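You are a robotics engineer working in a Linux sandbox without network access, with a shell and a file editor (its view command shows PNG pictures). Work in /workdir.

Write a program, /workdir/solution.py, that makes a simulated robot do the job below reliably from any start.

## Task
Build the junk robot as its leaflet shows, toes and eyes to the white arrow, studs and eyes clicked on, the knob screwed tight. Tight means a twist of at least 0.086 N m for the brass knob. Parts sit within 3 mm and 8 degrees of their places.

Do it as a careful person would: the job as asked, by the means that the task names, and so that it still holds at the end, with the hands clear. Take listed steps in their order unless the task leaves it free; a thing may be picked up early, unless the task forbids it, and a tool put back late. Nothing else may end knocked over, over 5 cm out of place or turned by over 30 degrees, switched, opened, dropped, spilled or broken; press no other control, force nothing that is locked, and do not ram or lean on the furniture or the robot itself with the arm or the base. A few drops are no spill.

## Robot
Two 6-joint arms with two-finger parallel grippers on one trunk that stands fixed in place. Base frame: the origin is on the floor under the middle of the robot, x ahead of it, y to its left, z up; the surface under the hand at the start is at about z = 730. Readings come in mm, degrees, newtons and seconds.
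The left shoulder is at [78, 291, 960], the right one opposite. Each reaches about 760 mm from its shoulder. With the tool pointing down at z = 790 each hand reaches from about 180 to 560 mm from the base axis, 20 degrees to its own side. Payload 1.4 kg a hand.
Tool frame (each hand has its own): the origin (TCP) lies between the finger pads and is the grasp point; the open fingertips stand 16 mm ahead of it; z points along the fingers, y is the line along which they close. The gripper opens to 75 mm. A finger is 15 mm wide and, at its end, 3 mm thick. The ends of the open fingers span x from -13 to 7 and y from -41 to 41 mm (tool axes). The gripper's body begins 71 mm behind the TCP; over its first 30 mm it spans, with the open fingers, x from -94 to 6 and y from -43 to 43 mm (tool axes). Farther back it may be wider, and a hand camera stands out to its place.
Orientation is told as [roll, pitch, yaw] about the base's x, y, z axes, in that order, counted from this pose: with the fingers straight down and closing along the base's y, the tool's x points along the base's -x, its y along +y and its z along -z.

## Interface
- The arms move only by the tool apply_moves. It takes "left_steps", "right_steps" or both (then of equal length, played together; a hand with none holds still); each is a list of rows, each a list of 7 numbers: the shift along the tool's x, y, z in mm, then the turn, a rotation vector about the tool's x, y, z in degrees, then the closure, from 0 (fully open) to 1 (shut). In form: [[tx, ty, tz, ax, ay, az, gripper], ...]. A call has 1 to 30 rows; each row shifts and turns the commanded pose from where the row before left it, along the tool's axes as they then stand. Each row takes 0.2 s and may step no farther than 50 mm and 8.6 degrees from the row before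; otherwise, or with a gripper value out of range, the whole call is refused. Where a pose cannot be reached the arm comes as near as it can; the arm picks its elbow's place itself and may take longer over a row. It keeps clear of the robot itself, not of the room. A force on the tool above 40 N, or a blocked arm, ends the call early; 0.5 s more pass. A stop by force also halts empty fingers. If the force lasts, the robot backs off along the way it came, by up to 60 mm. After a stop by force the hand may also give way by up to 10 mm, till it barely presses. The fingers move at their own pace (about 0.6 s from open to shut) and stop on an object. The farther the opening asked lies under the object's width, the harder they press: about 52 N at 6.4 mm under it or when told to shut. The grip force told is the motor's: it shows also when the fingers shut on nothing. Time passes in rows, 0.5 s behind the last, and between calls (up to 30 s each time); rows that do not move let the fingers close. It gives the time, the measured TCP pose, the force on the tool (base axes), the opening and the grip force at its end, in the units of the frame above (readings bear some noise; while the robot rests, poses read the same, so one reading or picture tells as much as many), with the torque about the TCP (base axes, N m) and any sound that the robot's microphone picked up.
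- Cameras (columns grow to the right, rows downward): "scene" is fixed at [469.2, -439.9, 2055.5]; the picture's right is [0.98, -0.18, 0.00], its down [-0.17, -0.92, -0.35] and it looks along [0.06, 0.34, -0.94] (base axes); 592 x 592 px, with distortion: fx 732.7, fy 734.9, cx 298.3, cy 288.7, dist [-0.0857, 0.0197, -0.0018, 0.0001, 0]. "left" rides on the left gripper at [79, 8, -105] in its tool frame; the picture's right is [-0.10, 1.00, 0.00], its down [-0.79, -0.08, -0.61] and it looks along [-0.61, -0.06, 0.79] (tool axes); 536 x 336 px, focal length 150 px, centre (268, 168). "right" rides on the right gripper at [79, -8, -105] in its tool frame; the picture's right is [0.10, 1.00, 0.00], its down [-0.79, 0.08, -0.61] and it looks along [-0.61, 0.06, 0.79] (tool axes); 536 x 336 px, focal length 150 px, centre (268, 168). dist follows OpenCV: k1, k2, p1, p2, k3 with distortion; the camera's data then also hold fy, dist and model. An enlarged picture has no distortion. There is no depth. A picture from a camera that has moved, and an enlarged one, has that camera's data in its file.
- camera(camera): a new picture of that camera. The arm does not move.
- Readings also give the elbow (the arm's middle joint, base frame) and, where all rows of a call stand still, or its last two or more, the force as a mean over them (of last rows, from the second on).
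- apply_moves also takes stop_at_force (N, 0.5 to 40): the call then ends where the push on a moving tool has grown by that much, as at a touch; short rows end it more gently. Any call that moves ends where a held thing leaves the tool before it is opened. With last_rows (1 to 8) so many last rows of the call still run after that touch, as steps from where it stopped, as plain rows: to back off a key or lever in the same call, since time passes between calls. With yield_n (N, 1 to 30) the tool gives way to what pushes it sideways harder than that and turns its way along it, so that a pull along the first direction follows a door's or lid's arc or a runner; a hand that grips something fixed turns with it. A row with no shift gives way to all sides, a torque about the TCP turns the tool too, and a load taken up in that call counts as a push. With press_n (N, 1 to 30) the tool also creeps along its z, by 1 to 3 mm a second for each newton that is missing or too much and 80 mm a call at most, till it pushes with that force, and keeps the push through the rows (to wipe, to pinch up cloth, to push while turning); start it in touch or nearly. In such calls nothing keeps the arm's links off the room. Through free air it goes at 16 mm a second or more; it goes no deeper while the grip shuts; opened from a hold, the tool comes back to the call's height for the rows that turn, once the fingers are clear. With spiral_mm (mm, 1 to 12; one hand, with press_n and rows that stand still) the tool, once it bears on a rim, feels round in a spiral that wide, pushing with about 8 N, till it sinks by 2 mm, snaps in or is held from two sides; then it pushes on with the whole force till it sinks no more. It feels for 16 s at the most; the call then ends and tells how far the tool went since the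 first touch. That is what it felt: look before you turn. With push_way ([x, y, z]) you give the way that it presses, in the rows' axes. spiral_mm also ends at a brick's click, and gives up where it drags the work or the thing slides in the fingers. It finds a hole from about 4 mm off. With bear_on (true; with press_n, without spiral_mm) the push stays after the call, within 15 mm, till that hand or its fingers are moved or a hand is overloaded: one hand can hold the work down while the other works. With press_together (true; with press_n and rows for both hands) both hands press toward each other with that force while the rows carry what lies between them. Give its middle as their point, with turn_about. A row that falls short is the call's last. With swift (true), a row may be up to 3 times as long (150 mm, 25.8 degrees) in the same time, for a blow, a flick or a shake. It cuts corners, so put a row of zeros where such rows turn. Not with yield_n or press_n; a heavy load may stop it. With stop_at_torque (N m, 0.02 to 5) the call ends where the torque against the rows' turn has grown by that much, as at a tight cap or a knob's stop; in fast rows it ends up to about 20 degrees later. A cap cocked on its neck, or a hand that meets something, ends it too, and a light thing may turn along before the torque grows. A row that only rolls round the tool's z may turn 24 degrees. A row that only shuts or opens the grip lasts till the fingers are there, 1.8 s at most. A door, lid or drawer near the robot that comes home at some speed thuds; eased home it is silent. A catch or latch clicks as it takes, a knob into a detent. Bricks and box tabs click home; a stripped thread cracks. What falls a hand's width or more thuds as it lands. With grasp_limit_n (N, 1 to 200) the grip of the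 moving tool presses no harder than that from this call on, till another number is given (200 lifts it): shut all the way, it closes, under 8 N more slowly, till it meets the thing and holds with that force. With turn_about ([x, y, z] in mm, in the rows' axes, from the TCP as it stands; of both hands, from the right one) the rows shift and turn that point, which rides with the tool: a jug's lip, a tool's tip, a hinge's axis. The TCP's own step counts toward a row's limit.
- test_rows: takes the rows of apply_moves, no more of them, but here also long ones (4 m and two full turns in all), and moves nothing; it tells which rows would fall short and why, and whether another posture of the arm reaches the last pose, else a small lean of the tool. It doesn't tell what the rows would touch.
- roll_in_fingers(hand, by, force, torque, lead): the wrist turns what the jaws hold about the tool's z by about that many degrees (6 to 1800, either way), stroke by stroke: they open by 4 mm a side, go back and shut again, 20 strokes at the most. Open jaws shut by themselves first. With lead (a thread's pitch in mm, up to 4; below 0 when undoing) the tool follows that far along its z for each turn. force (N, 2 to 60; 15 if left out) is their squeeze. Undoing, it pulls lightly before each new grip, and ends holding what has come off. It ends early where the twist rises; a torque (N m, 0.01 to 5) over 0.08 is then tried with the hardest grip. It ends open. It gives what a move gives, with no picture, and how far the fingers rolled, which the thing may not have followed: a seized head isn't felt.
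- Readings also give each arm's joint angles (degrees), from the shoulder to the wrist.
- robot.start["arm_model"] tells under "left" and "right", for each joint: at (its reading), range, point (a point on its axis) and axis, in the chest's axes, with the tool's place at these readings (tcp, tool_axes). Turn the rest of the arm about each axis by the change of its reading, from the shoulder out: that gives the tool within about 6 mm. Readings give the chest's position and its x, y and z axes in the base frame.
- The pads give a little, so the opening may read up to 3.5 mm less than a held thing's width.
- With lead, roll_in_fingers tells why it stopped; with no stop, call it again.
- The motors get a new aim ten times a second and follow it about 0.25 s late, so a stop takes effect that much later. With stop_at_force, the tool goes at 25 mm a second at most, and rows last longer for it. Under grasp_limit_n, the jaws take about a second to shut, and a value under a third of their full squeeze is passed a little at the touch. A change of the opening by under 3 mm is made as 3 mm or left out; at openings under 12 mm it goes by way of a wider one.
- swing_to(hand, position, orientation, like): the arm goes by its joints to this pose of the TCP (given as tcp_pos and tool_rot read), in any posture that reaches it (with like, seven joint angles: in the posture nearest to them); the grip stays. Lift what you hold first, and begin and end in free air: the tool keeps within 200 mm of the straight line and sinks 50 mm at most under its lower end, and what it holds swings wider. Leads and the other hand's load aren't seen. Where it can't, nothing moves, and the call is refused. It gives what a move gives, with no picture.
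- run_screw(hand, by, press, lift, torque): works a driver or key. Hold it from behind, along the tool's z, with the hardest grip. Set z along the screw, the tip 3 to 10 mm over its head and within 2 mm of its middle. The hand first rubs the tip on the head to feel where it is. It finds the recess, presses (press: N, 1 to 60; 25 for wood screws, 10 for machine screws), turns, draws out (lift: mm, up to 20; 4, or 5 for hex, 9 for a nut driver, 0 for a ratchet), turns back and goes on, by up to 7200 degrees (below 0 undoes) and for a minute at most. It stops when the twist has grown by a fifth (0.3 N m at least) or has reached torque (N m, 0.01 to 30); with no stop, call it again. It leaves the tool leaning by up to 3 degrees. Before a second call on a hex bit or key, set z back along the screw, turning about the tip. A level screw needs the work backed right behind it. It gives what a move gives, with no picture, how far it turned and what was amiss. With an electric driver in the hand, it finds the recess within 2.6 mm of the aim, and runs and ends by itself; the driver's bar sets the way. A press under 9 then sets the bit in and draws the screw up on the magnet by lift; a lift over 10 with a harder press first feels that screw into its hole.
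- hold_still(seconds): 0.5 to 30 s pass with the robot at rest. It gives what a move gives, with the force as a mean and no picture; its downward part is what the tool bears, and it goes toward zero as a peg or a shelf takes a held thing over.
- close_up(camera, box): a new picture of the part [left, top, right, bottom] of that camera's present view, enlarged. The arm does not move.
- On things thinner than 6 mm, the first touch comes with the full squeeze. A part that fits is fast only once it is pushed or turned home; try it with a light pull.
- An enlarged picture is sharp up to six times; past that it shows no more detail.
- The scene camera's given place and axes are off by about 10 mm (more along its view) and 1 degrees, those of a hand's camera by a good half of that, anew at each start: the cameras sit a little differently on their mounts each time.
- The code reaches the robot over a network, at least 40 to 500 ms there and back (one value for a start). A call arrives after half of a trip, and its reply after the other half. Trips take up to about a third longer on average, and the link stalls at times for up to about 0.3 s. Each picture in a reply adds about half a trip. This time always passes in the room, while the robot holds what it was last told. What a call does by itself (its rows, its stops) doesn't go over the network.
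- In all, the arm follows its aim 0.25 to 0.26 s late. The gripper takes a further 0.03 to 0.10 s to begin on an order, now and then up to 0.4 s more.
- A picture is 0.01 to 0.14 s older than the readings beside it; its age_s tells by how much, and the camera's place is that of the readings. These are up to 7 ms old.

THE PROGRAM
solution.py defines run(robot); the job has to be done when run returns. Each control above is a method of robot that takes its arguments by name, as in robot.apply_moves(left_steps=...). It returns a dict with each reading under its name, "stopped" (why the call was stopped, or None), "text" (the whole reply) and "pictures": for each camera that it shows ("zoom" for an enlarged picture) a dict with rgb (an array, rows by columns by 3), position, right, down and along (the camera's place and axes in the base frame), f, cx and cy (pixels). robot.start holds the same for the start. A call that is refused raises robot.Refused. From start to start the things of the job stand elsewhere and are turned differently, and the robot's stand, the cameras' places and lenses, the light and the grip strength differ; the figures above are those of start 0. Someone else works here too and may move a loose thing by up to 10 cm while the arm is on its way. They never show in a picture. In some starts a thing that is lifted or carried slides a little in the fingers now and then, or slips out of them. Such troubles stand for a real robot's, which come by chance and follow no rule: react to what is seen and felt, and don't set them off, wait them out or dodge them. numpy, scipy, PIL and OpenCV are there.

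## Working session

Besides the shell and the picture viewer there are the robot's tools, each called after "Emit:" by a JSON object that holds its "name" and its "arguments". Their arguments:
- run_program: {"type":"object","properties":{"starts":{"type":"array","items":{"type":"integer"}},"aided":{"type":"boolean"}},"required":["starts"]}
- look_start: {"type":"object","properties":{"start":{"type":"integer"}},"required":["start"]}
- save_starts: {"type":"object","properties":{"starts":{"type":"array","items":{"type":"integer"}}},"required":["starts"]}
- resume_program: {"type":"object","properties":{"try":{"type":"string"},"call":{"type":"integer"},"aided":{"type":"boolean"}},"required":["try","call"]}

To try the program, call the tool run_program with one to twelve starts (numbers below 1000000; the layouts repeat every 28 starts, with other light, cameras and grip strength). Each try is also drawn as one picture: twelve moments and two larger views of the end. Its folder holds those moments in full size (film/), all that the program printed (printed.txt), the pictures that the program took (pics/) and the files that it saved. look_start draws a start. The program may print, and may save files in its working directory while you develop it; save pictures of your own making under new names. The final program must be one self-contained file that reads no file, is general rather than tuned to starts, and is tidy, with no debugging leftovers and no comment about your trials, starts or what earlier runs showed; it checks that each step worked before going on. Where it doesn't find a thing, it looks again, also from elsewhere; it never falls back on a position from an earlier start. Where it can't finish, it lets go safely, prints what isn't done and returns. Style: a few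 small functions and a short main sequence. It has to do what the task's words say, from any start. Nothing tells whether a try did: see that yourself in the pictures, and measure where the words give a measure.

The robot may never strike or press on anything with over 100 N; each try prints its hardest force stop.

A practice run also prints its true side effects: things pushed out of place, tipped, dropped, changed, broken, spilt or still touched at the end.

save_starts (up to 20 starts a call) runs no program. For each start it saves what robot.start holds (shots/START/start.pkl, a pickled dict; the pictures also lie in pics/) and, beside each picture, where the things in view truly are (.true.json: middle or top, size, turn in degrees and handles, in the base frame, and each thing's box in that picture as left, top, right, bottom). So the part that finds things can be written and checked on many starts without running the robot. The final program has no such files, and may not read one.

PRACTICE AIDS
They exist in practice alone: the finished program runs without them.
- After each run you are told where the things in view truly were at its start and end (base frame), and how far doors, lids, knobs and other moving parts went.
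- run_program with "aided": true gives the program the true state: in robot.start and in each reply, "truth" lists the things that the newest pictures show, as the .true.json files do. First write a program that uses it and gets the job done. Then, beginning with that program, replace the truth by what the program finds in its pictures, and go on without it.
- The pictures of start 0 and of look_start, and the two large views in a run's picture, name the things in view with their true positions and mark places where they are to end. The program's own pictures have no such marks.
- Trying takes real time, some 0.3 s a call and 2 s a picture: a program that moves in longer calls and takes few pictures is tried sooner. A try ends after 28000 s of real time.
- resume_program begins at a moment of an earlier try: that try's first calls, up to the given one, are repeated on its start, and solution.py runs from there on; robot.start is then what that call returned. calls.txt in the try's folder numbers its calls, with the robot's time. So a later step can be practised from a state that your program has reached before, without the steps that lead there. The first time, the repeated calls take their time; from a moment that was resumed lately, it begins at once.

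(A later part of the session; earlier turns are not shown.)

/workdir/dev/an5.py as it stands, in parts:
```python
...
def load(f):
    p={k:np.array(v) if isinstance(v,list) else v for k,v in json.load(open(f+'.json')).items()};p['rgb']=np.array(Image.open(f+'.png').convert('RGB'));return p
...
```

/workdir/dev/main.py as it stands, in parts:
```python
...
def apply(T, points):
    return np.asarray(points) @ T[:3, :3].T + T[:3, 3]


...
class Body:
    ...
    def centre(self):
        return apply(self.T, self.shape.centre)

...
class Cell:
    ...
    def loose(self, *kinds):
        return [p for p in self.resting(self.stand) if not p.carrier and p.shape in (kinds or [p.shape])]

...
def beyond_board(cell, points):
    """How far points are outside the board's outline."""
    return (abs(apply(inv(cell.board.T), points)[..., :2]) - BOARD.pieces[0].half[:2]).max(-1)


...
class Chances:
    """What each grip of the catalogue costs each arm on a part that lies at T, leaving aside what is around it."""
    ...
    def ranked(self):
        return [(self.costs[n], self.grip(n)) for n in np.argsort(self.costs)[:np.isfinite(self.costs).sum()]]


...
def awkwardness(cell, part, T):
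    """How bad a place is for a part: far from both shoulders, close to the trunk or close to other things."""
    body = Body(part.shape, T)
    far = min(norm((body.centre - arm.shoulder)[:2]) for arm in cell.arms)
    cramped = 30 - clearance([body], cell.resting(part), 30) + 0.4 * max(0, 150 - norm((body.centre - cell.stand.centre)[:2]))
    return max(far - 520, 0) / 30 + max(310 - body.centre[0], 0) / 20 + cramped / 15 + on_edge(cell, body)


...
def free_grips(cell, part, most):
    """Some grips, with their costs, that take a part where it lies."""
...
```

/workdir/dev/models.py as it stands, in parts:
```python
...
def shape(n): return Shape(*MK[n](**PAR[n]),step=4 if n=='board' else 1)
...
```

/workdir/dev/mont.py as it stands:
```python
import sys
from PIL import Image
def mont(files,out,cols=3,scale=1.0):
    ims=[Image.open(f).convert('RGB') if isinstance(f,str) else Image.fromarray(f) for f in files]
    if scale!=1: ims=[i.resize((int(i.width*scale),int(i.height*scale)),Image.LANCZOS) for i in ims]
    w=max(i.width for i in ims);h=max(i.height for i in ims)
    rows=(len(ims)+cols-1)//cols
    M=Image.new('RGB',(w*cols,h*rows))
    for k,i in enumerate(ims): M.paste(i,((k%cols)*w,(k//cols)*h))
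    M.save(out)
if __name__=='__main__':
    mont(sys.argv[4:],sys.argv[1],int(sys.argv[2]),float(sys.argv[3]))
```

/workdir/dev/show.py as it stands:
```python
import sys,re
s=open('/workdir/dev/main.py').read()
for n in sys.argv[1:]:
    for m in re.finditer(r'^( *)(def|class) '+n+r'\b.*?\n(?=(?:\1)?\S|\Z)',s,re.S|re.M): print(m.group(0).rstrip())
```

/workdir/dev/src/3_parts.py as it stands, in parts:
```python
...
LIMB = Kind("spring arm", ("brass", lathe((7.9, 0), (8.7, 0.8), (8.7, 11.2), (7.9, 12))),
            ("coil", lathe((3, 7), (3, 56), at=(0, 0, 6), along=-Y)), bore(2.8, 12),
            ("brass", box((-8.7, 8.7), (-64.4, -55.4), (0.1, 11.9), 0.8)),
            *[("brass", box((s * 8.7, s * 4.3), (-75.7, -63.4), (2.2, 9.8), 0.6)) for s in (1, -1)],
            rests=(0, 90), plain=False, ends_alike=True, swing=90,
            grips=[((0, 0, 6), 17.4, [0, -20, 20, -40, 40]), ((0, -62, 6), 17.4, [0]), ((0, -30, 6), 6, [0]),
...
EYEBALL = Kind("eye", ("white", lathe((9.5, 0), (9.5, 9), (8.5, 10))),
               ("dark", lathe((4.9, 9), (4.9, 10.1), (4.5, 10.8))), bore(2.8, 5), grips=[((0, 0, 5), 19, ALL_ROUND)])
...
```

View /workdir/runs/039_start12/film.png

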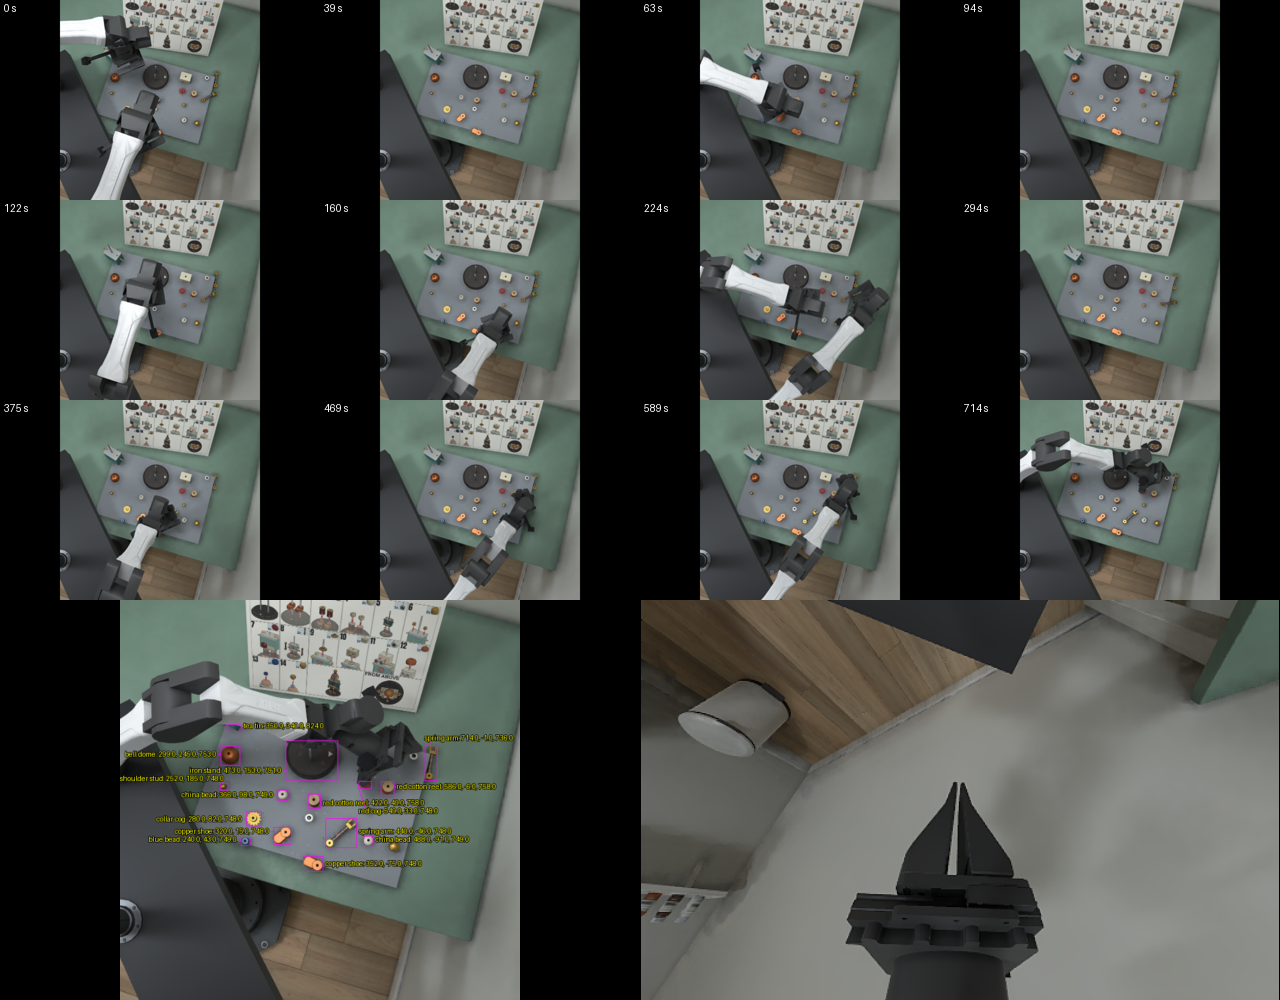

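```bash
cd /workdir/dev; cat mv.py; python3 mv.py 039_start12 201 216; python3 mv.py 039_start176 186 212; python3 mont.py /tmp/m.png 2 1 ../runs/039_start12/ov/0206_see.jpg ../runs/039_start12/ov/0239_see.jpg ../runs/039_start12/ov/0232_exam.jpg
```

```text
from lab import *
np.set_printoptions(precision=2,suppress=True,linewidth=200)
def moves(run):
    f=open(f'/workdir/runs/{run}/moves.pkl','rb');o=[]
    while 1:
        try:o.append(pickle.load(f))
        except EOFError: return o
if __name__=='__main__':
  a,b=map(int,sys.argv[2:4])
  for m in moves(sys.argv[1]):
    if a<=m['n']<=b:
        if m['by']=='glide': print(m['n'],m['side'][0],'G',len(m['cmd']),'want',(m['goal'][0]-m['q0'])/DEG,'miss',(m['q1']-m['goal'][0])/DEG,'lag',(m['cmd'][-2]-m['q1'])/DEG,m['f'])
        elif m['by']=='nudge' and len(sys.argv)>4: print(m['n'],m['side'][0],'N  want',(m['cmd'][1]-m['q0']-m['lead'].mean(0))/DEG,'got',(m['q1']-m['q0'])/DEG,'pulse',(m['cmd'][0]-m['q0'])/DEG,m['f'])
203 r G 21 want [-14.85  35.9  -48.4  -20.75  19.87 -78.77] miss [ 0.09 -0.11 -0.36  0.75 -0.07  0.17] lag [-0.61  1.5   1.06 -1.68  0.92 -0.99] [-0.9 -0.8 -0.5]
204 r G 6 want [-0.1   3.06 -4.33  0.99  0.08 -0.18] miss [ 0.13  0.13 -0.29  0.44 -0.18 -0.05] lag [-0.15  1.31 -0.41  0.19  0.22 -0.85] [0.9 0.  0. ]
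207 r G 6 want [-0.17  1.45  0.44 -2.16  0.44 -0.16] miss [-0.02 -0.44 -0.07  0.03  0.29 -0.03] lag [-0.54  1.82  0.96 -1.26  0.6  -0.85] [1.2 0.5 0.7]
210 r G 8 want [-0.01  3.2  -0.89 -2.34  0.04 -0.01] miss [ 0.04 -0.69  0.1  -0.27 -0.08 -0.1 ] lag [-0.06  2.28 -0.65 -0.97  0.05  0.17] [-2.2 -0.3  0.5]
211 r G 28 want [-3.33 -7.22 24.71 -7.15  3.07 -1.22] miss [ 0.56 -1.79 -1.59 -6.89  1.01 -0.69] lag [-1.11 -0.17  2.51  5.65 -0.27 -0.17] [3.3 2.2 2.5]
212 r G 8 want [ 0.   -6.58  1.21  5.36  0.   -0.  ] miss [-0.01  0.02 -0.12 -0.55  0.14 -0.09] lag [ 0.   -1.98  1.04  0.95 -0.16  0.17] [ 1.3  0.8 -0.4]
214 r G 41 want [-98.28 -82.26  32.92  89.08  -4.92  39.98] miss [ 0.04 -0.56 -0.01 -0.13 -0.12  0.32] lag [-0.59 -1.41  0.99  0.81 -0.68  0.69] [ 0.7 -0.1  1.7]
186 r G 7 want [ 0.09  2.63 -5.93  1.81 -0.13  0.29] miss [-0.11 -0.46  0.07  0.23 -0.3   0.24] lag [ 0.16  1.81 -1.19  0.79 -0.98  0.68] [-2.3 -0.4 -0.4]
189 r G 9 want [ 0.25  2.26 -0.72 -1.01  0.35  0.27] miss [-0.07 -0.53  0.37  0.17 -0.12  0.19] lag [ 0.5   2.11 -1.53 -1.21  1.14  0.61] [-4.5 -2.8  0.7]
191 r G 9 want [ 0.14  3.3  -1.37 -1.9  -0.22 -0.16] miss [ 0.03 -0.35 -0.43 -0.57 -0.18 -0.09] lag [ 0.43  2.19 -0.91 -0.55 -0.96 -0.66] [0.2 0.1 1.4]
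197 l G 30 want [126.5  -49.69  17.65  15.64 -14.    98.2 ] miss [-0.26 -0.64 -0.06  0.    0.12 -0.06] lag [ 0.79 -1.17  0.59  0.93 -0.99  1.1 ] [-0.8 -0.3 -0.5]
198 r G 10 want [ 0.   -4.38  1.66  2.73  0.    0.  ] miss [-0.02  0.25 -0.15 -0.45 -0.04  0.04] lag [ 0.09 -2.23  0.51  1.35  0.01 -0.06] [-0.5 -0.4 -0.5]
200 r G 48 want [-98.49 -96.84  56.9   86.9   -2.48 -50.74] miss [ 0.37 -0.45 -0.72  0.26 -0.29  0.25] lag [-0.68 -1.66  1.16  0.87 -0.84 -1.  ] [-0.2  0.7  0.3]
```

View /tmp/m.png

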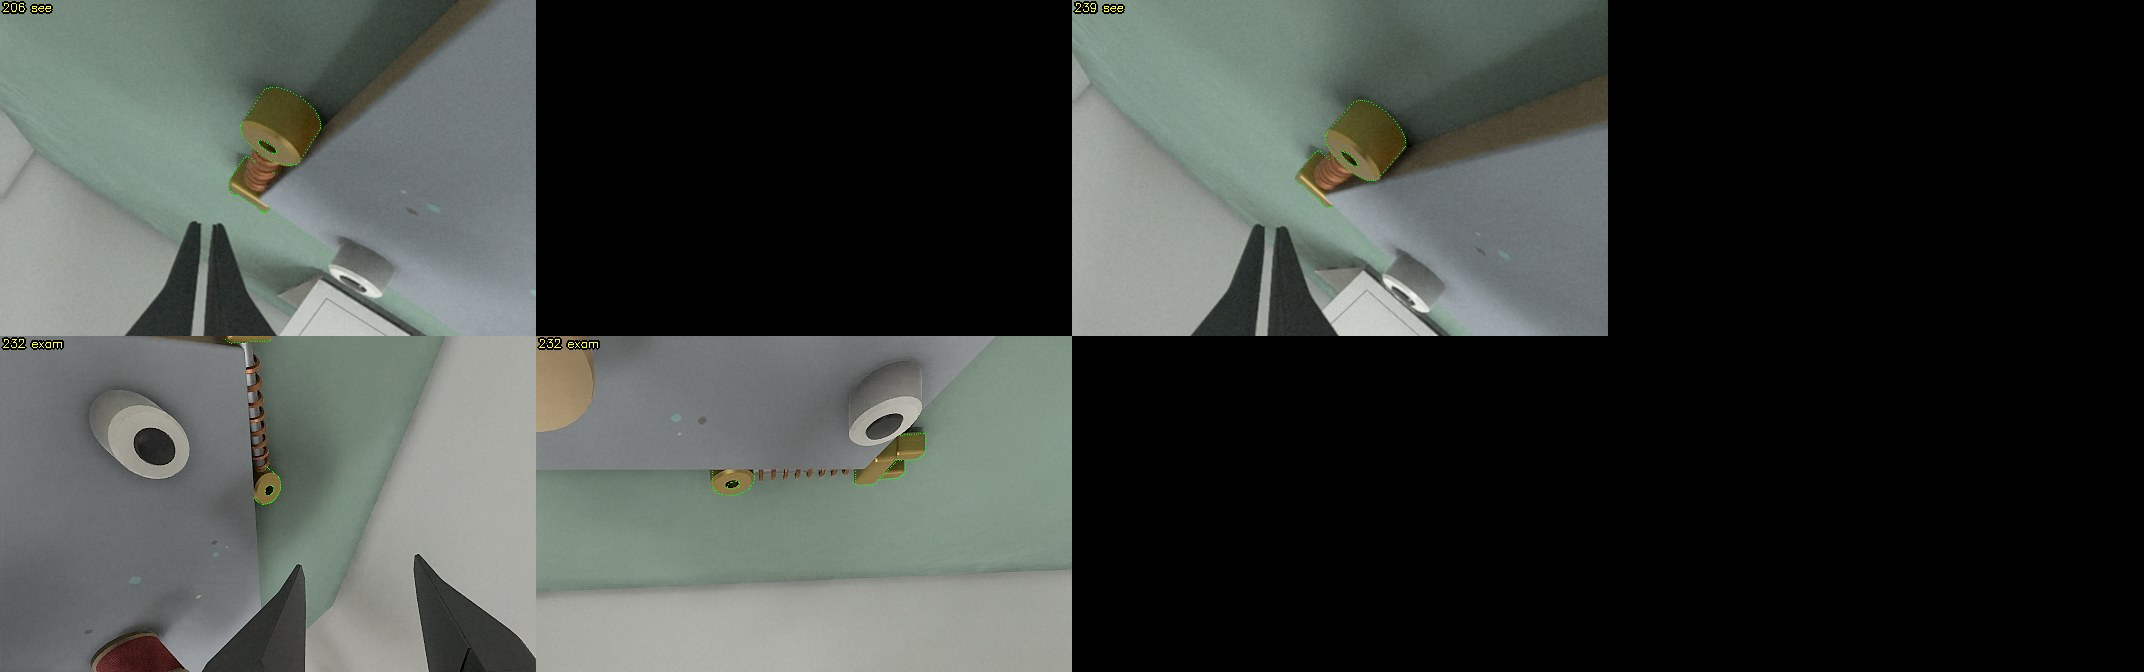

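```bash
cd /workdir/dev; cat src/6_arm.py
```

```text
# ---------------------------------------------------------------- the arms

LINKS = ((Z, (0, 0, 0)), (Y, (20, 0, 0)), (Y, (0, 0, 264)), (Y, (245, 0, 60)), (Z, (74, 0, 0)), (X, (0, 0, 0)))
FLANGE = pose(rot(Y * np.pi / 2), (166.35, 0, -44.05))
LOWEST = np.array([-100, -80, -54, -80, -81, -111]) * DEG
HIGHEST = np.array([100, 110, 79, 81, 81, 111]) * DEG
FRICTION = np.array([0.45, 1.4, 1.1, 1.0, 0.9, 0.75]) * DEG
STIFFNESS = np.array([75, 78, 80, 13, 13, 13]) * 1000.0
BREAKAWAY = np.array([0.7, 2.6, 2.1, 1.7, 1.3, 1.4]) * DEG


def frames(q):
    """The poses of an arm's links and, last, of its tool, seen from its shoulder."""
    chain = [np.eye(4)]
    for (axis, offset), turn in zip(LINKS, q):
        chain.append(chain[-1] @ pose(rot(axis * turn), offset))
    return chain[1:] + [chain[-1] @ FLANGE]


def joints(T):
    """The joint angles for one tool pose or many, seen from the shoulder; beyond the limits where out of reach."""
    def turned(a, b, by):
        return a * np.cos(by) + b * np.sin(by), b * np.cos(by) - a * np.sin(by)

    x, y, z, p = T[..., :3, :].T
    wrist = p - 166.35 * z - 44.05 * x
    swing = heading(wrist)
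    (zx, zy), (yx, yy) = turned(z[0], z[1], swing), turned(y[0], y[1], swing)
    pitch, aside = np.arctan2(-z[2], zx), np.pi / 2 - arccos(zy)
    yz, yx = turned(y[2], yx, pitch)
    out, up = np.hypot(*wrist[:2]) - 20 - 74 * np.cos(pitch), wrist[2] + 74 * np.sin(pitch)
    upper, fore, span = 264, np.hypot(245, 60), np.hypot(out, up)
    shoulder = np.arctan2(out, up) - arccos((upper ** 2 + span ** 2 - fore ** 2) / (2 * upper * span))
    elbow = np.arctan2(245, -60) - arccos((upper ** 2 + fore ** 2 - span ** 2) / (2 * upper * fore))
    return np.array([swing, shoulder, elbow, pitch - shoulder - elbow, aside, np.arctan2(yz, turned(yx, yy, aside)[1])]).T


def levers(q):
    """The lever in metres with which the hand's weight bears on each joint."""
    q, pitch = q.T, q[..., 1:4].sum(-1)
    wrist, none = (0.074 + 0.09 * np.cos(q[4])) * np.cos(pitch), 0 * pitch
    elbow = wrist / 2 + 0.252 * np.cos(q[1] + q[2] - 0.24)
    return np.array([none, elbow + 0.4 * np.sin(q[1]), elbow, wrist, -0.09 * np.sin(q[4]) * np.sin(pitch), none]).T


def leeway(q):
    """How far the joints are from their limits, and the wrist from the first joint's axis; below zero where q cannot be taken."""
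    upper, lower = q[..., 1], q[..., 1] + q[..., 2]
    ahead = 264 * np.sin(upper) + 245 * np.cos(lower) + 60 * np.sin(lower)
    return np.minimum(np.minimum(q - LOWEST, HIGHEST - q).min(-1), (ahead - 35) / 100)


def fingers(T, gap):
    return [Body(FINGER, T @ pose(np.diag([1, s, 1]), Y * s * gap / 2)) for s in (1, -1)]


class Camera(Body):
    def __init__(self, robot, name):
        self.robot, self.name, self.data = robot, name, robot.start["pictures"][name]
        axes = Rotation.from_matrix(np.array([self.data[k] for k in ("right", "down", "along")]).T)
        super().__init__(None, pose(axes.as_matrix(), self.data["position"]))
        self.size, self.gain = np.array(self.data["rgb"].shape[1::-1]), np.ones(3, np.float32)

    def pixels(self, points):
        c = apply(inv(self.T), points)
        u = c[..., :2] / np.maximum(c[..., 2:], 1)
        u = u * (1 + self.data.get("dist", [0])[0] * np.minimum(norm(u), 1)[..., None] ** 2)
        return u * self.data["f"] + [self.data["cx"], self.data["cy"]]

    def zoom(self, middle, half):
        half = self.size * np.clip(np.max(half / self.size), 1 / 12, 1 / 2)
        middle = np.clip(middle, half, self.size - half)
        corners = [int(round(v)) for v in (*(middle - half), *(middle + half))]
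        return View(self.robot.close_up(camera=self.name, box=corners)["pictures"]["zoom"], self)

    def view(self, centre, radius):
        """A picture of what lies within a radius of a point."""
        pixels = self.pixels(centre + radius * np.vstack([self.T[:3, :2].T, -self.T[:3, :2].T]))
        return self.zoom(pixels.mean(0), np.ptp(pixels, axis=0) / 2)


class Arm:
    """One arm: its readings, what it was told, and how its true pose differs from the one read."""

    def __init__(self, robot, side, crew):
        self.robot, self.side, self.crew, self.sign = robot, side, crew, 1 if side == "left" else -1
        self.shoulder, self.camera = np.array([60.0, 300 * self.sign, 960]), Camera(robot, side)
        self.errors, self.bias, self.sightings = np.zeros(21), np.zeros(6), []
        self.lead, self.breakaway = np.array([-FRICTION, FRICTION]), np.array([BREAKAWAY, BREAKAWAY])
        self.held, self.opening, self.clicks = None, 75.0, 0
        self.trunk, self.berth, self.mishaps = Body(TRUNK, np.eye(4)), 18, []
        self.mount = inv(shift(self.shoulder) @ self.pose_read(robot.start)) @ self.camera.T
        self.read(robot.start)
        self.told, self.aim = self.q, frames(self.q)[-1]

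    def pose_read(self, reply):
        R = Rotation.from_euler("xyz", reply[self.side + "_tool_rot"], degrees=True).as_matrix() @ DOWN
        return pose(R, reply[self.side + "_tcp_pos"] - self.shoulder)

    def read(self, reply):
        self.q, self.gap = joints(self.pose_read(reply)), reply[self.side + "_finger_gap"]
        self.force = np.array(reply[self.side + "_contact_force"])
        self.refresh()

    def refresh(self):
        self.camera.T = self.tool(self.q) @ self.mount

    @property
    def T(self):
        return self.camera.T @ inv(self.mount)

    @property
    def hold(self):
        """The pose of the held part in the tool's frame."""
        return self.mount @ self.held.local

    def believe_camera(self):
        """Take the camera's fitted pose as true for the postures near this one."""
        self.bias = self.bias + (self.solve(self.T) - self.q).clip(-0.1, 0.1)

    def links(self, q, errors=None):
        e = self.errors if errors is None else errors
        q = q + e[3:9] + (self.bias if errors is None else 0)
        chain = shift(self.shoulder + e[:3]) @ frames(q + e[9:15] * levers(q))
        chain[-1] = chain[-1] @ pose(rot(e[18:]), e[15:18])
        return chain

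    def tool(self, q):
        """Where the tool truly is when the joints read q."""
        return self.links(q)[-1]

    def solve(self, T):
        """What the joints read when the tool truly is at T."""
        e = self.errors
        q = joints(shift(-self.shoulder - e[:3]) @ T @ inv(pose(rot(e[18:]), e[15:18])))
        return q - e[9:15] * levers(q) - e[3:9] - self.bias

    def strain(self, T):
        """How unwelcome the posture for a tool pose is: near the joints' limits, or near one in which a step failed."""
        q = self.solve(T)
        spare, luck = leeway(q), sum(np.exp(-(norm(q - mishap) / 0.5) ** 2) for mishap in self.mishaps)
        cost = np.exp(-abs(spare) / (6 * DEG)) + 0.15 * q[..., 4] ** 2 + 0.045 * q[..., 5] ** 2 + 0.7 * luck
        return np.where(spare < 0, np.inf, cost)

    def hand(self, T, gap):
        return fingers(T, gap) + [Body(HAND, T), Body(STALK, T), Body(LENS, T @ self.mount)]

    def bodies(self, q=None, gap=None, laden=True):
        chain = self.links(self.q if q is None else q)
        load = [Body(self.held.shape, chain[-1] @ self.hold)] if self.held and laden else []
        return self.hand(chain[-1], gap or self.gap) + load + [Body(WRIST, chain[3]), Body(FOREARM, chain[2])]

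    def whole(self, q=None, laden=True):
        """All of the arm, with the berth that the other arm has to give it."""
        upper = Body(UPPER_ARM, self.links(self.q if q is None else q)[1])
        return [Body(b.shape, b.T, self.berth) for b in self.bodies(q, laden=laden) + [upper]]

    def call(self, control, **arguments):
        try:
            reply = getattr(self.robot, control)(**arguments)
        except self.robot.Refused as refusal:
            raise Trouble(refusal) from None
        for arm in self.crew:
            arm.read(reply)
        self.clicks += any(sound in str(reply.get("heard")) for sound in ("snap", "click"))
        return reply

    def resync(self):
        """Make the commanded pose known again: it becomes the pose read, as it does for both arms when a call is stopped."""
        q, T = self.q, frames(self.q)[-1]
        turn = Rotation.from_matrix(T[:3, :3] @ DOWN).as_euler("xyz", degrees=True)
        with suppress(Trouble):
            self.call("swing_to", hand=self.side, position=(T[:3, 3] + self.shoulder).tolist(), orientation=turn.tolist())
            self.told, self.aim = q, T

    def row(self, q):
        """The row that takes the commanded pose to a posture. Rows count to two decimals only."""
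        step = inv(self.aim) @ frames(q)[-1]
        row = np.r_[step[:3, 3], rotvec(step[:3, :3]) / DEG].round(2)
        self.told, self.aim = q, rigid(self.aim @ pose(rot(row[3:] * DEG), row[:3]))
        return [*row.tolist(), 1 - self.opening / 75]

    def play(self, commands, **options):
        """Send joint commands, one a row."""
        path = [self.told]
        for q in commands:
            x = twist(frames(path[-1])[-1], frames(q)[-1])
            path += list(np.linspace(path[-1], q, int(max(norm(x[:3]) / 47, norm(x[3:]) / DEG / 8.2)) + 2)[1:])
        for first in range(1, len(path), 30):
            reply = self.call("apply_moves", **{self.side + "_steps": [self.row(q) for q in path[first:first + 30]]}, **options)
            if reply["stopped"] or "short by" in reply["text"]:
                self.trunk.berth += 4 * ("robot's body" in reply["text"])
                for arm in self.crew:
                    arm.berth += 4 * ("other arm" in reply["text"])
                    arm.told, arm.aim = arm.q, frames(arm.q)[-1]
                    arm.resync()
                raise Trouble(reply["stopped"]) if reply["stopped"] else Blocked(f"the {self.side} arm falls short")
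        return reply

    def glide(self, way, pace=30.0, free=True):
        """Go through joint waypoints at pace mm a row, leading each joint by its friction."""
        if leeway(np.array(way)).min() < min(leeway(self.q), 0) - 5 * DEG:
            raise Blocked(f"the {self.side} arm would pass its limits")
        path = [self.q]
        for q in np.clip(way, LOWEST - 3 * DEG, HIGHEST + 3 * DEG):
            d = abs(q - path[-1])
            lengths = [twist(frames(a)[-1], frames(a + (q - path[-1]) / 20)[-1]) for a in np.linspace(path[-1], q, 4)]
            rows = max(max(norm(t[:3]), norm(t[3:]) * 300) for t in lengths) * 20 / pace
            path += list(np.linspace(path[-1], q, int(max(rows, d.max() * 150 / pace)) + 2)[1:])
        path, sense, turned = np.array(path), np.zeros(6), self.q
        commands = []
        for n in range(1, len(path)):
            ahead = np.where(abs(path[n] - turned) > 0.1 * DEG, np.sign(path[n] - turned), 0)
            sense, turned = np.where(ahead, ahead, sense), np.where(ahead, path[n], turned)
            lead = self.lead.mean(0) + sense * np.ptp(self.lead, axis=0) / 2
            if n == 1 or abs(lead - (commands[-1] - path[n - 1])).max() > DEG:
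                commands.append(path[n - 1] + (self.lead.mean(0) + lead) / 2)
            commands.append(path[n] + lead)
        reply = self.play(commands + [commands[-1]] * 2 + [path[-1] + self.lead.mean(0)])
        miss = path[-1] - self.q
        if abs(miss).max() > (5 if free else 14) * DEG:
            self.play([self.q] * 2)
            raise Trouble(f"the {self.side} arm has met something")
        if free and abs(miss).max() > 1.8 * DEG:
            self.resync()
        elif free:
            self.lead += 0.5 * miss.clip(-0.6 * DEG, 0.6 * DEG) * [sense < 0, sense > 0]
            self.lead = np.clip(self.lead * [[-1], [1]], 0.1 * FRICTION, 2.2 * FRICTION) * [[-1], [1]]
        return reply

    def go(self, T, pace, free=True):
        """Take the tool to a pose by the straight way."""
        x = twist(self.T, T)
        count = int(max(norm(x[:3]), norm(x[3:]) * 150) / 15) + 1
        return self.glide([self.solve(twisted(self.T, x * (n + 1) / count)) for n in range(count)], pace, free)

    def circle(self, centre, turn, pace, sink=0.0):
        """Swing the tool round the upright line through a point."""
        poses = [shift(-Z * sink) @ about(centre, Z * t) @ self.T for t in np.linspace(0, turn, int(abs(turn) * 4) + 2)]
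        return self.glide([self.solve(T) for T in poses[1:]], pace, False)

    def nudge(self, change):
        """Turn joints by a fraction of a degree, each with a short pulse past its friction."""
        before, side, sense = self.q, (change > 0).astype(int), np.sign(change)
        rest = before + self.lead.mean(0)
        self.play([rest + sense * self.breakaway[side, range(6)] + 2 * np.clip(change, -0.8 * DEG, 0.8 * DEG), rest + change])
        self.breakaway[side, range(6)] += np.clip(1.2 * sense * (change - (self.q - before)), -0.4 * DEG, 0.3 * DEG)
        self.breakaway = np.clip(self.breakaway, 0.4 * BREAKAWAY, 1.7 * BREAKAWAY)

    def sway(self, q, point):
        """How a point (in the tool's frame) moves with each joint."""
        chain = self.links(q)
        axes = [T[:3, :3] @ axis for T, (axis, _) in zip(chain, LINKS)]
        return np.cross(axes, apply(chain[-1], point) - chain[:-1, :3, 3])

    def stroke(self, q, point, way):
        """The one joint that moves a point most nearly that way: its turn for a mm, and the way it truly goes."""
        sway = self.sway(q, point)
        n = np.argmax(abs(sway @ way) / (norm(sway) + 25))
        sense = np.sign(sway[n] @ way)
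        return np.eye(6)[n] * sense / norm(sway[n]), unit(sway[n]) * sense

    def trim(self, goal, points, axis, across, along):
        """Nudge the tool until points (in the tool's frame) are where the goal has them, within the two tolerances."""
        W = ((EYE - np.outer(axis, axis)) / across + np.outer(axis, axis) / along) / np.sqrt(len(points))
        wrist, misses = [3, 4, 5][:1 + len(points)], []
        for n in range(14):
            miss = ((apply(goal, points) - apply(self.T, points)) @ W).ravel()
            misses.append(norm(miss))
            if misses[-1] < 1 or n > np.argmin(misses) + 5 or leeway(self.q) < -2.5 * DEG:
                break
            J, choices = np.hstack([self.sway(self.q, point) @ W for point in points]), []
            for used, price in ((wrist, 0), (wrist + [0], 0.3), (wrist + [1], 0.6), (wrist + [2], 0.6)):
                change = np.zeros(6)
                change[used] = np.linalg.solve(J[used] @ J[used].T + 200 * np.eye(len(used)), J[used] @ miss)
                choices.append((norm(change @ J - miss) ** 2 + 800 * change @ change + price, change))
            change = min(choices, key=lambda c: c[0])[1]
            self.nudge(change * (norm(J) * abs(change) > 0.4) / max(1, abs(change).max() / (1.5 * DEG)))
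        log("  trim" if misses[-1] < 1 else "  trim failed", n, np.linalg.solve(W, miss[:3]))

    def push(self, force, point, wiggle=0.0):
        """Press with a force at a point (in the tool's frame), circling with another across it; then ease off."""
        across = wiggle * unit(np.cross(force, X + Y + Z))
        held = [force + rot(unit(force) * n * np.pi / 3) @ across * min(0.4 + n / 8, 1) for n in range(14 if wiggle else 2)]
        forces = np.vstack([np.linspace(0, force, int(norm(force) / 2) + 2), held, np.outer([1, 0.7, 0.4, 0.1], force)])
        return self.play(self.q + self.lead.mean(0) + forces @ self.sway(self.q, point).T / STIFFNESS)

    def grip(self, opening, **options):
        self.opening = float(np.clip(opening, 0, 75))
        return self.play([self.told], **options)
```

```bash
cd /workdir/dev; ls ../runs/039_start150/ck* ../runs/039_start12/ck*; cat > t_.py <<'E'
from t_plan import *
for ck in('174','317','405'):
    cell,seats=load(f'../runs/039_start150/ck{ck}.pkl')
    for p in cell.loose(LIMB)+cell.loose(EYEBALL):
        print(ck,p.shape.name,p.centre.round(),beyond_board(cell,apply(p.T,[[0,0,0],[0,-60,0]])).round(),len(Chances(cell,p.shape,p.T).ranked()),len(free_grips(cell,p,5)),round(awkwardness(cell,p,p.T),2))
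E
python3 t_.py; python3 show.py LIMB SHOE; sed -n 1,118p src/3_parts.py
```

```text
../runs/039_start12/ck143.pkl
../runs/039_start12/ck182.pkl
../runs/039_start12/ck201.pkl
../runs/039_start12/ck232.pkl
../runs/039_start12/ck263.pkl
../runs/039_start12/ck292.pkl
../runs/039_start12/ck324.pkl
../runs/039_start12/ck357.pkl
../runs/039_start150/ck137.pkl
../runs/039_start150/ck174.pkl
../runs/039_start150/ck203.pkl
../runs/039_start150/ck281.pkl
../runs/039_start150/ck317.pkl
../runs/039_start150/ck345.pkl
../runs/039_start150/ck374.pkl
../runs/039_start150/ck405.pkl
174 spring arm [628.  30. 748.] [-25. -72.] 16 3 3.64
174 spring arm [ 631. -134.  736.] [18. 72.] 0 0 3.36
174 eye [ 519. -130.  747.] [-33.  10.] 173 5 0.0
174 eye [713.  -1. 741.] [  5. -22.] 1 0 7.6
317 spring arm [628.  30. 748.] [-25. -72.] 16 3 3.64
317 spring arm [ 584. -166.  736.] [ 9. 61.] 19 0 2.11
317 eye [ 519. -130.  747.] [-33.  10.] 172 5 0.0
317 eye [662. -51. 735.] [10. 12.] 5 0 4.38
405 spring arm [628.  30. 748.] [-25. -72.] 16 3 3.64
405 spring arm [ 575. -179.  736.] [12. 65.] 9 0 0.7
405 eye [ 519. -130.  747.] [-33.  10.] 173 5 0.0
405 eye [ 617. -128.  735.] [33. 92.] 44 5 2.85
# Red over green and blue over green (as logarithms, the board being neutral), their slack, least and most brightness.
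COLOURS = {"teal": (-0.45, -0.03, 0.07, -1.4, -0.1), "steel": (0.02, -0.04, 0.06, -1.2, 0.8),
           "brass": (0.2, -0.62, 0.06, -1.3, 0.7), "copper": (0.5, -0.45, 0.06, -1.3, 0.6),
           "blue": (-0.36, 0.38, 0.1, -1.4, 0.3), "iron": (0.08, -0.055, 0.035, -1.4, -0.4),
           "white": (0.035, -0.065, 0.025, -0.6, 0.8), "cream": (0.05, -0.13, 0.025, -0.9, 0.7),
           "wood": (0.18, -0.27, 0.04, -1.0, 0.5), "red": (0.82, -0.04, 0.08, -1.5, 0.2),
           "dark": (0, 0, 9, -9, -0.6), "finger": (0.02, -0.04, 0.1, -9, -0.3), "any": (0, 0, 9, -9, 9),
           "label": (0.09, -0.19, 0.07, -1.2, 0.7), "coil": (0, 0, 9, -9, 9)}
VAGUE = ["any", "coil"]


class Kind(Shape):
    """A sort of part. Its origin is the mouth of its hole, its z runs up the hole, its front is -y.

    rests: the ways in which it can lie; grips: where the fingers can take it, as (point, width, bearings, tilt);
    plain: it has no front; marks: the small pieces that alone tell its front from its back;
    swing: by how many degrees it may be turned on its peg when it is let go.
    """

    def __init__(self, name, *pieces, marks=(), rests=(0, 90, 180), grips=(), plain=True, ends_alike=False, swing=0):
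        super().__init__(*pieces, *marks)
        self.name, self.grips, self.plain, self.ends_alike = name, grips, plain, ends_alike
        self.marks, self.swing = marks and Shape(*marks), 180 if plain else swing
        self.rests = [rot(np.multiply(r if np.ndim(r) else r * Y, DEG)) for r in rests]

    def tilt(self, T):
        """How far from upright a part of this kind is at a pose."""
        return arccos(abs(T[2, 2]) if self.ends_alike else T[2, 2])

    def flipped(self, T, axis):
        return T @ about(self.pieces[0].centre, axis * np.pi)


def bore(radius, height):
    return "dark", lathe((radius, -0.1), (radius, height + 0.1), sides=16)


def pin(colour, radius, start, end, **where):
    return colour, lathe((radius, start), (radius, end - 1.5), (radius - 1, end), sides=12, **where)


def cog(colour, radius, hole):
    tooth = np.array([[x, s * w, z] for x, w in ((radius - 3.3, 1.9), (radius, 1.05)) for s in (1, -1) for z in (0, 2.95)])
    return [(colour, lathe((8, 1), (8, 11.2), (7.2, 12))), (colour, lathe((radius - 2.8, 0), (radius - 2.8, 3))),
            bore(hole, 12), *[(colour, tooth @ rot(Z * k * np.pi / 7)) for k in range(14)]]


ALL_ROUND = None
STAND = Kind("iron stand", ("iron", lathe((62, 0), (62, 7.7), (54.8, 15.9))),
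             *[pin("steel", 3, 15, 98.2, at=(x, 0, 0)) for x in (-19, 19)],
             marks=[("white", [[x, y, z] for x, y in ((-7.1, -40), (7.1, -40), (0, -50.2)) for z in (15.9, 16.1)])],
             rests=[0], grips=[((x, 0, 141), 45.8, [90]) for x in (0, -20, 20)], plain=False)
SHOE = Kind("copper shoe", ("copper", lathe((11.6, 0), (12, 0.4), (12, 11.2), (11.1, 12.1))),
            ("copper", np.vstack([box((-11.5, 11.5), (-15, -7), (0, 10), 1.4)] + [
                lathe((8.5, 0), (10.5, 2), (10.5, 8.5), (9.1, 10), at=(x, -22.9, 0)) for x in (-1.8, 1.8)])),
            bore(3.3, 12.1), rests=(0, 90, -90, 180), plain=False,
            grips=[*[((0, y, 6), 24, [0]) for y in (-12, 0, -21)], ((0, -10.7, 5.5), 45.4, [80, 90, 100])])
REEL = Kind("red reel", ("red", lathe((12.35, 1), (12.35, 31))), ("wood", lathe((12.95, 0), (12.95, 2.5))),
            ("wood", lathe((12.95, 29.5), (12.95, 32))), bore(3.3, 32),
            rests=(0, 90), grips=[((0, 0, 20), 26, ALL_ROUND)], ends_alike=True)
CHINA = Kind("china bead", ("cream", lathe((8.05, 0), (10.55, 2), (10.95, 5), (10.95, 9), (10.55, 12), (8.05, 14))),
             ("any", bore(3.3, 14)[1]), rests=(0, 90), grips=[((0, 0, 7), 22, ALL_ROUND)], ends_alike=True)
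TIN = Kind("tea tin", ("teal", box((-36.9, 36.9), (-22, 22), (0, 61))),
           ("steel", box((-37.9, 37.9), (-22.9, 22.9), (60.1, 69.9), 1)), pin("steel", 3, 68, 164.4),
           *[pin("brass", 2.5, 35, 57, at=(0, 0, 49), along=s * X) for s in (1, -1)],
           *[pin("brass", 2.5, 68, 77, at=(x, 0, 0)) for x in (-29, 29)],
           ("label", box((-33.7, 33.7), (-22.1, 22.1), (1.8, 22.6))),
           marks=[pin("brass", 2.5, 20, 37, at=(0, 0, 42), along=-Y)],
           rests=(0, 90 * X, -75 * X), grips=[((0, 0, 110), 6, ALL_ROUND)], plain=False)
STUD = Kind("shoulder stud", ("brass", lathe((7.45, 0), (7.45, 7.9), (6.5, 9.9), (3.8, 11.5), (0.5, 12))), bore(2.8, 5),
            grips=[((0, 0, 5), 15, ALL_ROUND)])
COG = Kind("red cog", *cog("red", 16, 2.8), rests=(0, 135, 180),
           grips=[((0, 0, 9), 16, ALL_ROUND), ((0, 0, 1), 32, ALL_ROUND)])
LIMB = Kind("spring arm", ("brass", lathe((7.9, 0), (8.7, 0.8), (8.7, 11.2), (7.9, 12))),
            ("coil", lathe((3, 7), (3, 56), at=(0, 0, 6), along=-Y)), bore(2.8, 12),
            ("brass", box((-8.7, 8.7), (-64.4, -55.4), (0.1, 11.9), 0.8)),
            *[("brass", box((s * 8.7, s * 4.3), (-75.7, -63.4), (2.2, 9.8), 0.6)) for s in (1, -1)],
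            rests=(0, 90), plain=False, ends_alike=True, swing=90,
            grips=[((0, 0, 6), 17.4, [0, -20, 20, -40, 40]), ((0, -62, 6), 17.4, [0]), ((0, -30, 6), 6, [0]),
                   *[((0, -34, 6), 6, [0], tilt) for tilt in (60, 90, 120)]])
COLLAR = Kind("collar cog", *cog("brass", 16.95, 3.3), rests=(0, 135, 180),
              grips=[((0, 0, 9), 16, ALL_ROUND), ((0, 0, 1), 34, ALL_ROUND)])
HEAD = Kind("spice tin", ("cream", box((-25, 25), (-18, 18), (0, 36), 0.4)), ("any", bore(3.3, 36)[1]),
            marks=[pin("brass", 2.5, 17, 25, at=(x, 0, 23), along=-Y) for x in (-12.5, 12.5)]
            + [("dark", box((x - 1, x + 1), (-18.1, -17), (3.6, 9.6))) for x in range(-10, 11, 4)],
            rests=(0, 90, -90, 180, -90 * X), plain=False,
            grips=[((0, 0, 24), 50, [0]), ((0, 0, 36), 36, [90]), ((0, 0, 28), 61, [-36, 36])])
EYEBALL = Kind("eye", ("white", lathe((9.5, 0), (9.5, 9), (8.5, 10))),
               ("dark", lathe((4.9, 9), (4.9, 10.1), (4.5, 10.8))), bore(2.8, 5), grips=[((0, 0, 5), 19, ALL_ROUND)])
DOME = Kind("bell dome", ("copper", lathe((21.95, 0), (21.95, 9.9), (18.75, 16.3), (12.95, 20.6), (5, 22))), bore(3.3, 22),
            grips=[((0, 0, 6), 44, ALL_ROUND)])
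BLUE = Kind("blue bead", ("blue", lathe((7.05, 0), (8.7, 1.6), (9.45, 4.5), (9.45, 9.5), (8.7, 12.4), (7.05, 14))),
            bore(3.3, 14), rests=(0, 90), grips=[((0, 0, 7), 19, ALL_ROUND)], ends_alike=True)
KNOB = Kind("brass knob", ("brass", lathe((8, 4.5), (12.7, 8.3), (12.7, 16.2), (11.4, 19), (5, 21.3), (0.5, 22))),
            ("brass", lathe((6.95, 0), (6.95, 7))), bore(3.3, 5),
            rests=(0, 55, 90, 165), grips=[((0, 0, 12.5), 25.5, ALL_ROUND)])

FINGER = Shape(("finger", [[6, 0, 16], [-7, 0, 16], [5, 2.8, 16], [-6, 1.5, 16],
                           [6, 1.8, -60], [-74.3, 1.8, -60], [5, 16.3, -60], [-73.3, 3.3, -60]]),
               ("finger", [[5, 3, -2], [-15, 1.5, -2], [5.3, 3.7, -2], [4.8, 28, -60], [5, 3, -60], [-70, 3, -60]]),
               ("finger", [[x, y, z] for x, z, thick in ((-45, -27, 3), (-95, -60, 8), (-95, -70, 8), (-20, -62, 26),
                                                         (5, -70, 28), (0, -27, 5)) for y in (2, thick)]),
               crease=-1)
HAND = Shape(("finger", box((-95, 7), (-44, 44), (-101, -63))),
             ("finger", box((-76, -12), (-32, 32), (-200, -100), 8)), step=3, berth=5)
LENS = Shape(("finger", box((-12, 12), (-12, 12), (-16, 0))), step=1, berth=9)
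STALK = Shape(("finger", box((-15, 65), (-10, 10), (-122, -104))), step=2, berth=5)
WRIST = Shape(("finger", box((-32, 106), (-40, 40), (-35, 85), 12)), step=3, berth=8)
FOREARM = Shape(("finger", box((-35, 280), (-40, 40), (-10, 95), 15)), step=4, berth=8)
UPPER_ARM = Shape(("finger", box((-35, 35), (-42, 42), (-35, 300), 15)), step=4, berth=8)
BOARD_LEVEL = 742
BOARD = Shape(("any", box((-250, 250), (-165, 165), (-12, 0))), step=4)
TABLE = Shape(("any", box((-900, 900), (-900, 900), (-90, -12))), step=50)
WALL = Shape(("any", box((420, 900), (-900, 900), (-12, 900))), step=50, berth=5)
EASEL = Shape(("any", [[x, y, z] for x in (-235, 235) for y, z in ((0, 0), (200, 0), (76, 300))]), step=20, berth=5)
TOWER = Shape(("any", lathe((60, 0), (60, 160), (15, 245))), step=4)
TRUNK = Shape(("finger", box((-200, 135), (-400, 400), (780, 900))),
              ("finger", box((-200, 40), (-120, 120), (900, 1050))), ("finger", box((-120, 20), (-60, 60), (1050, 1500))), step=20, berth=31)
```

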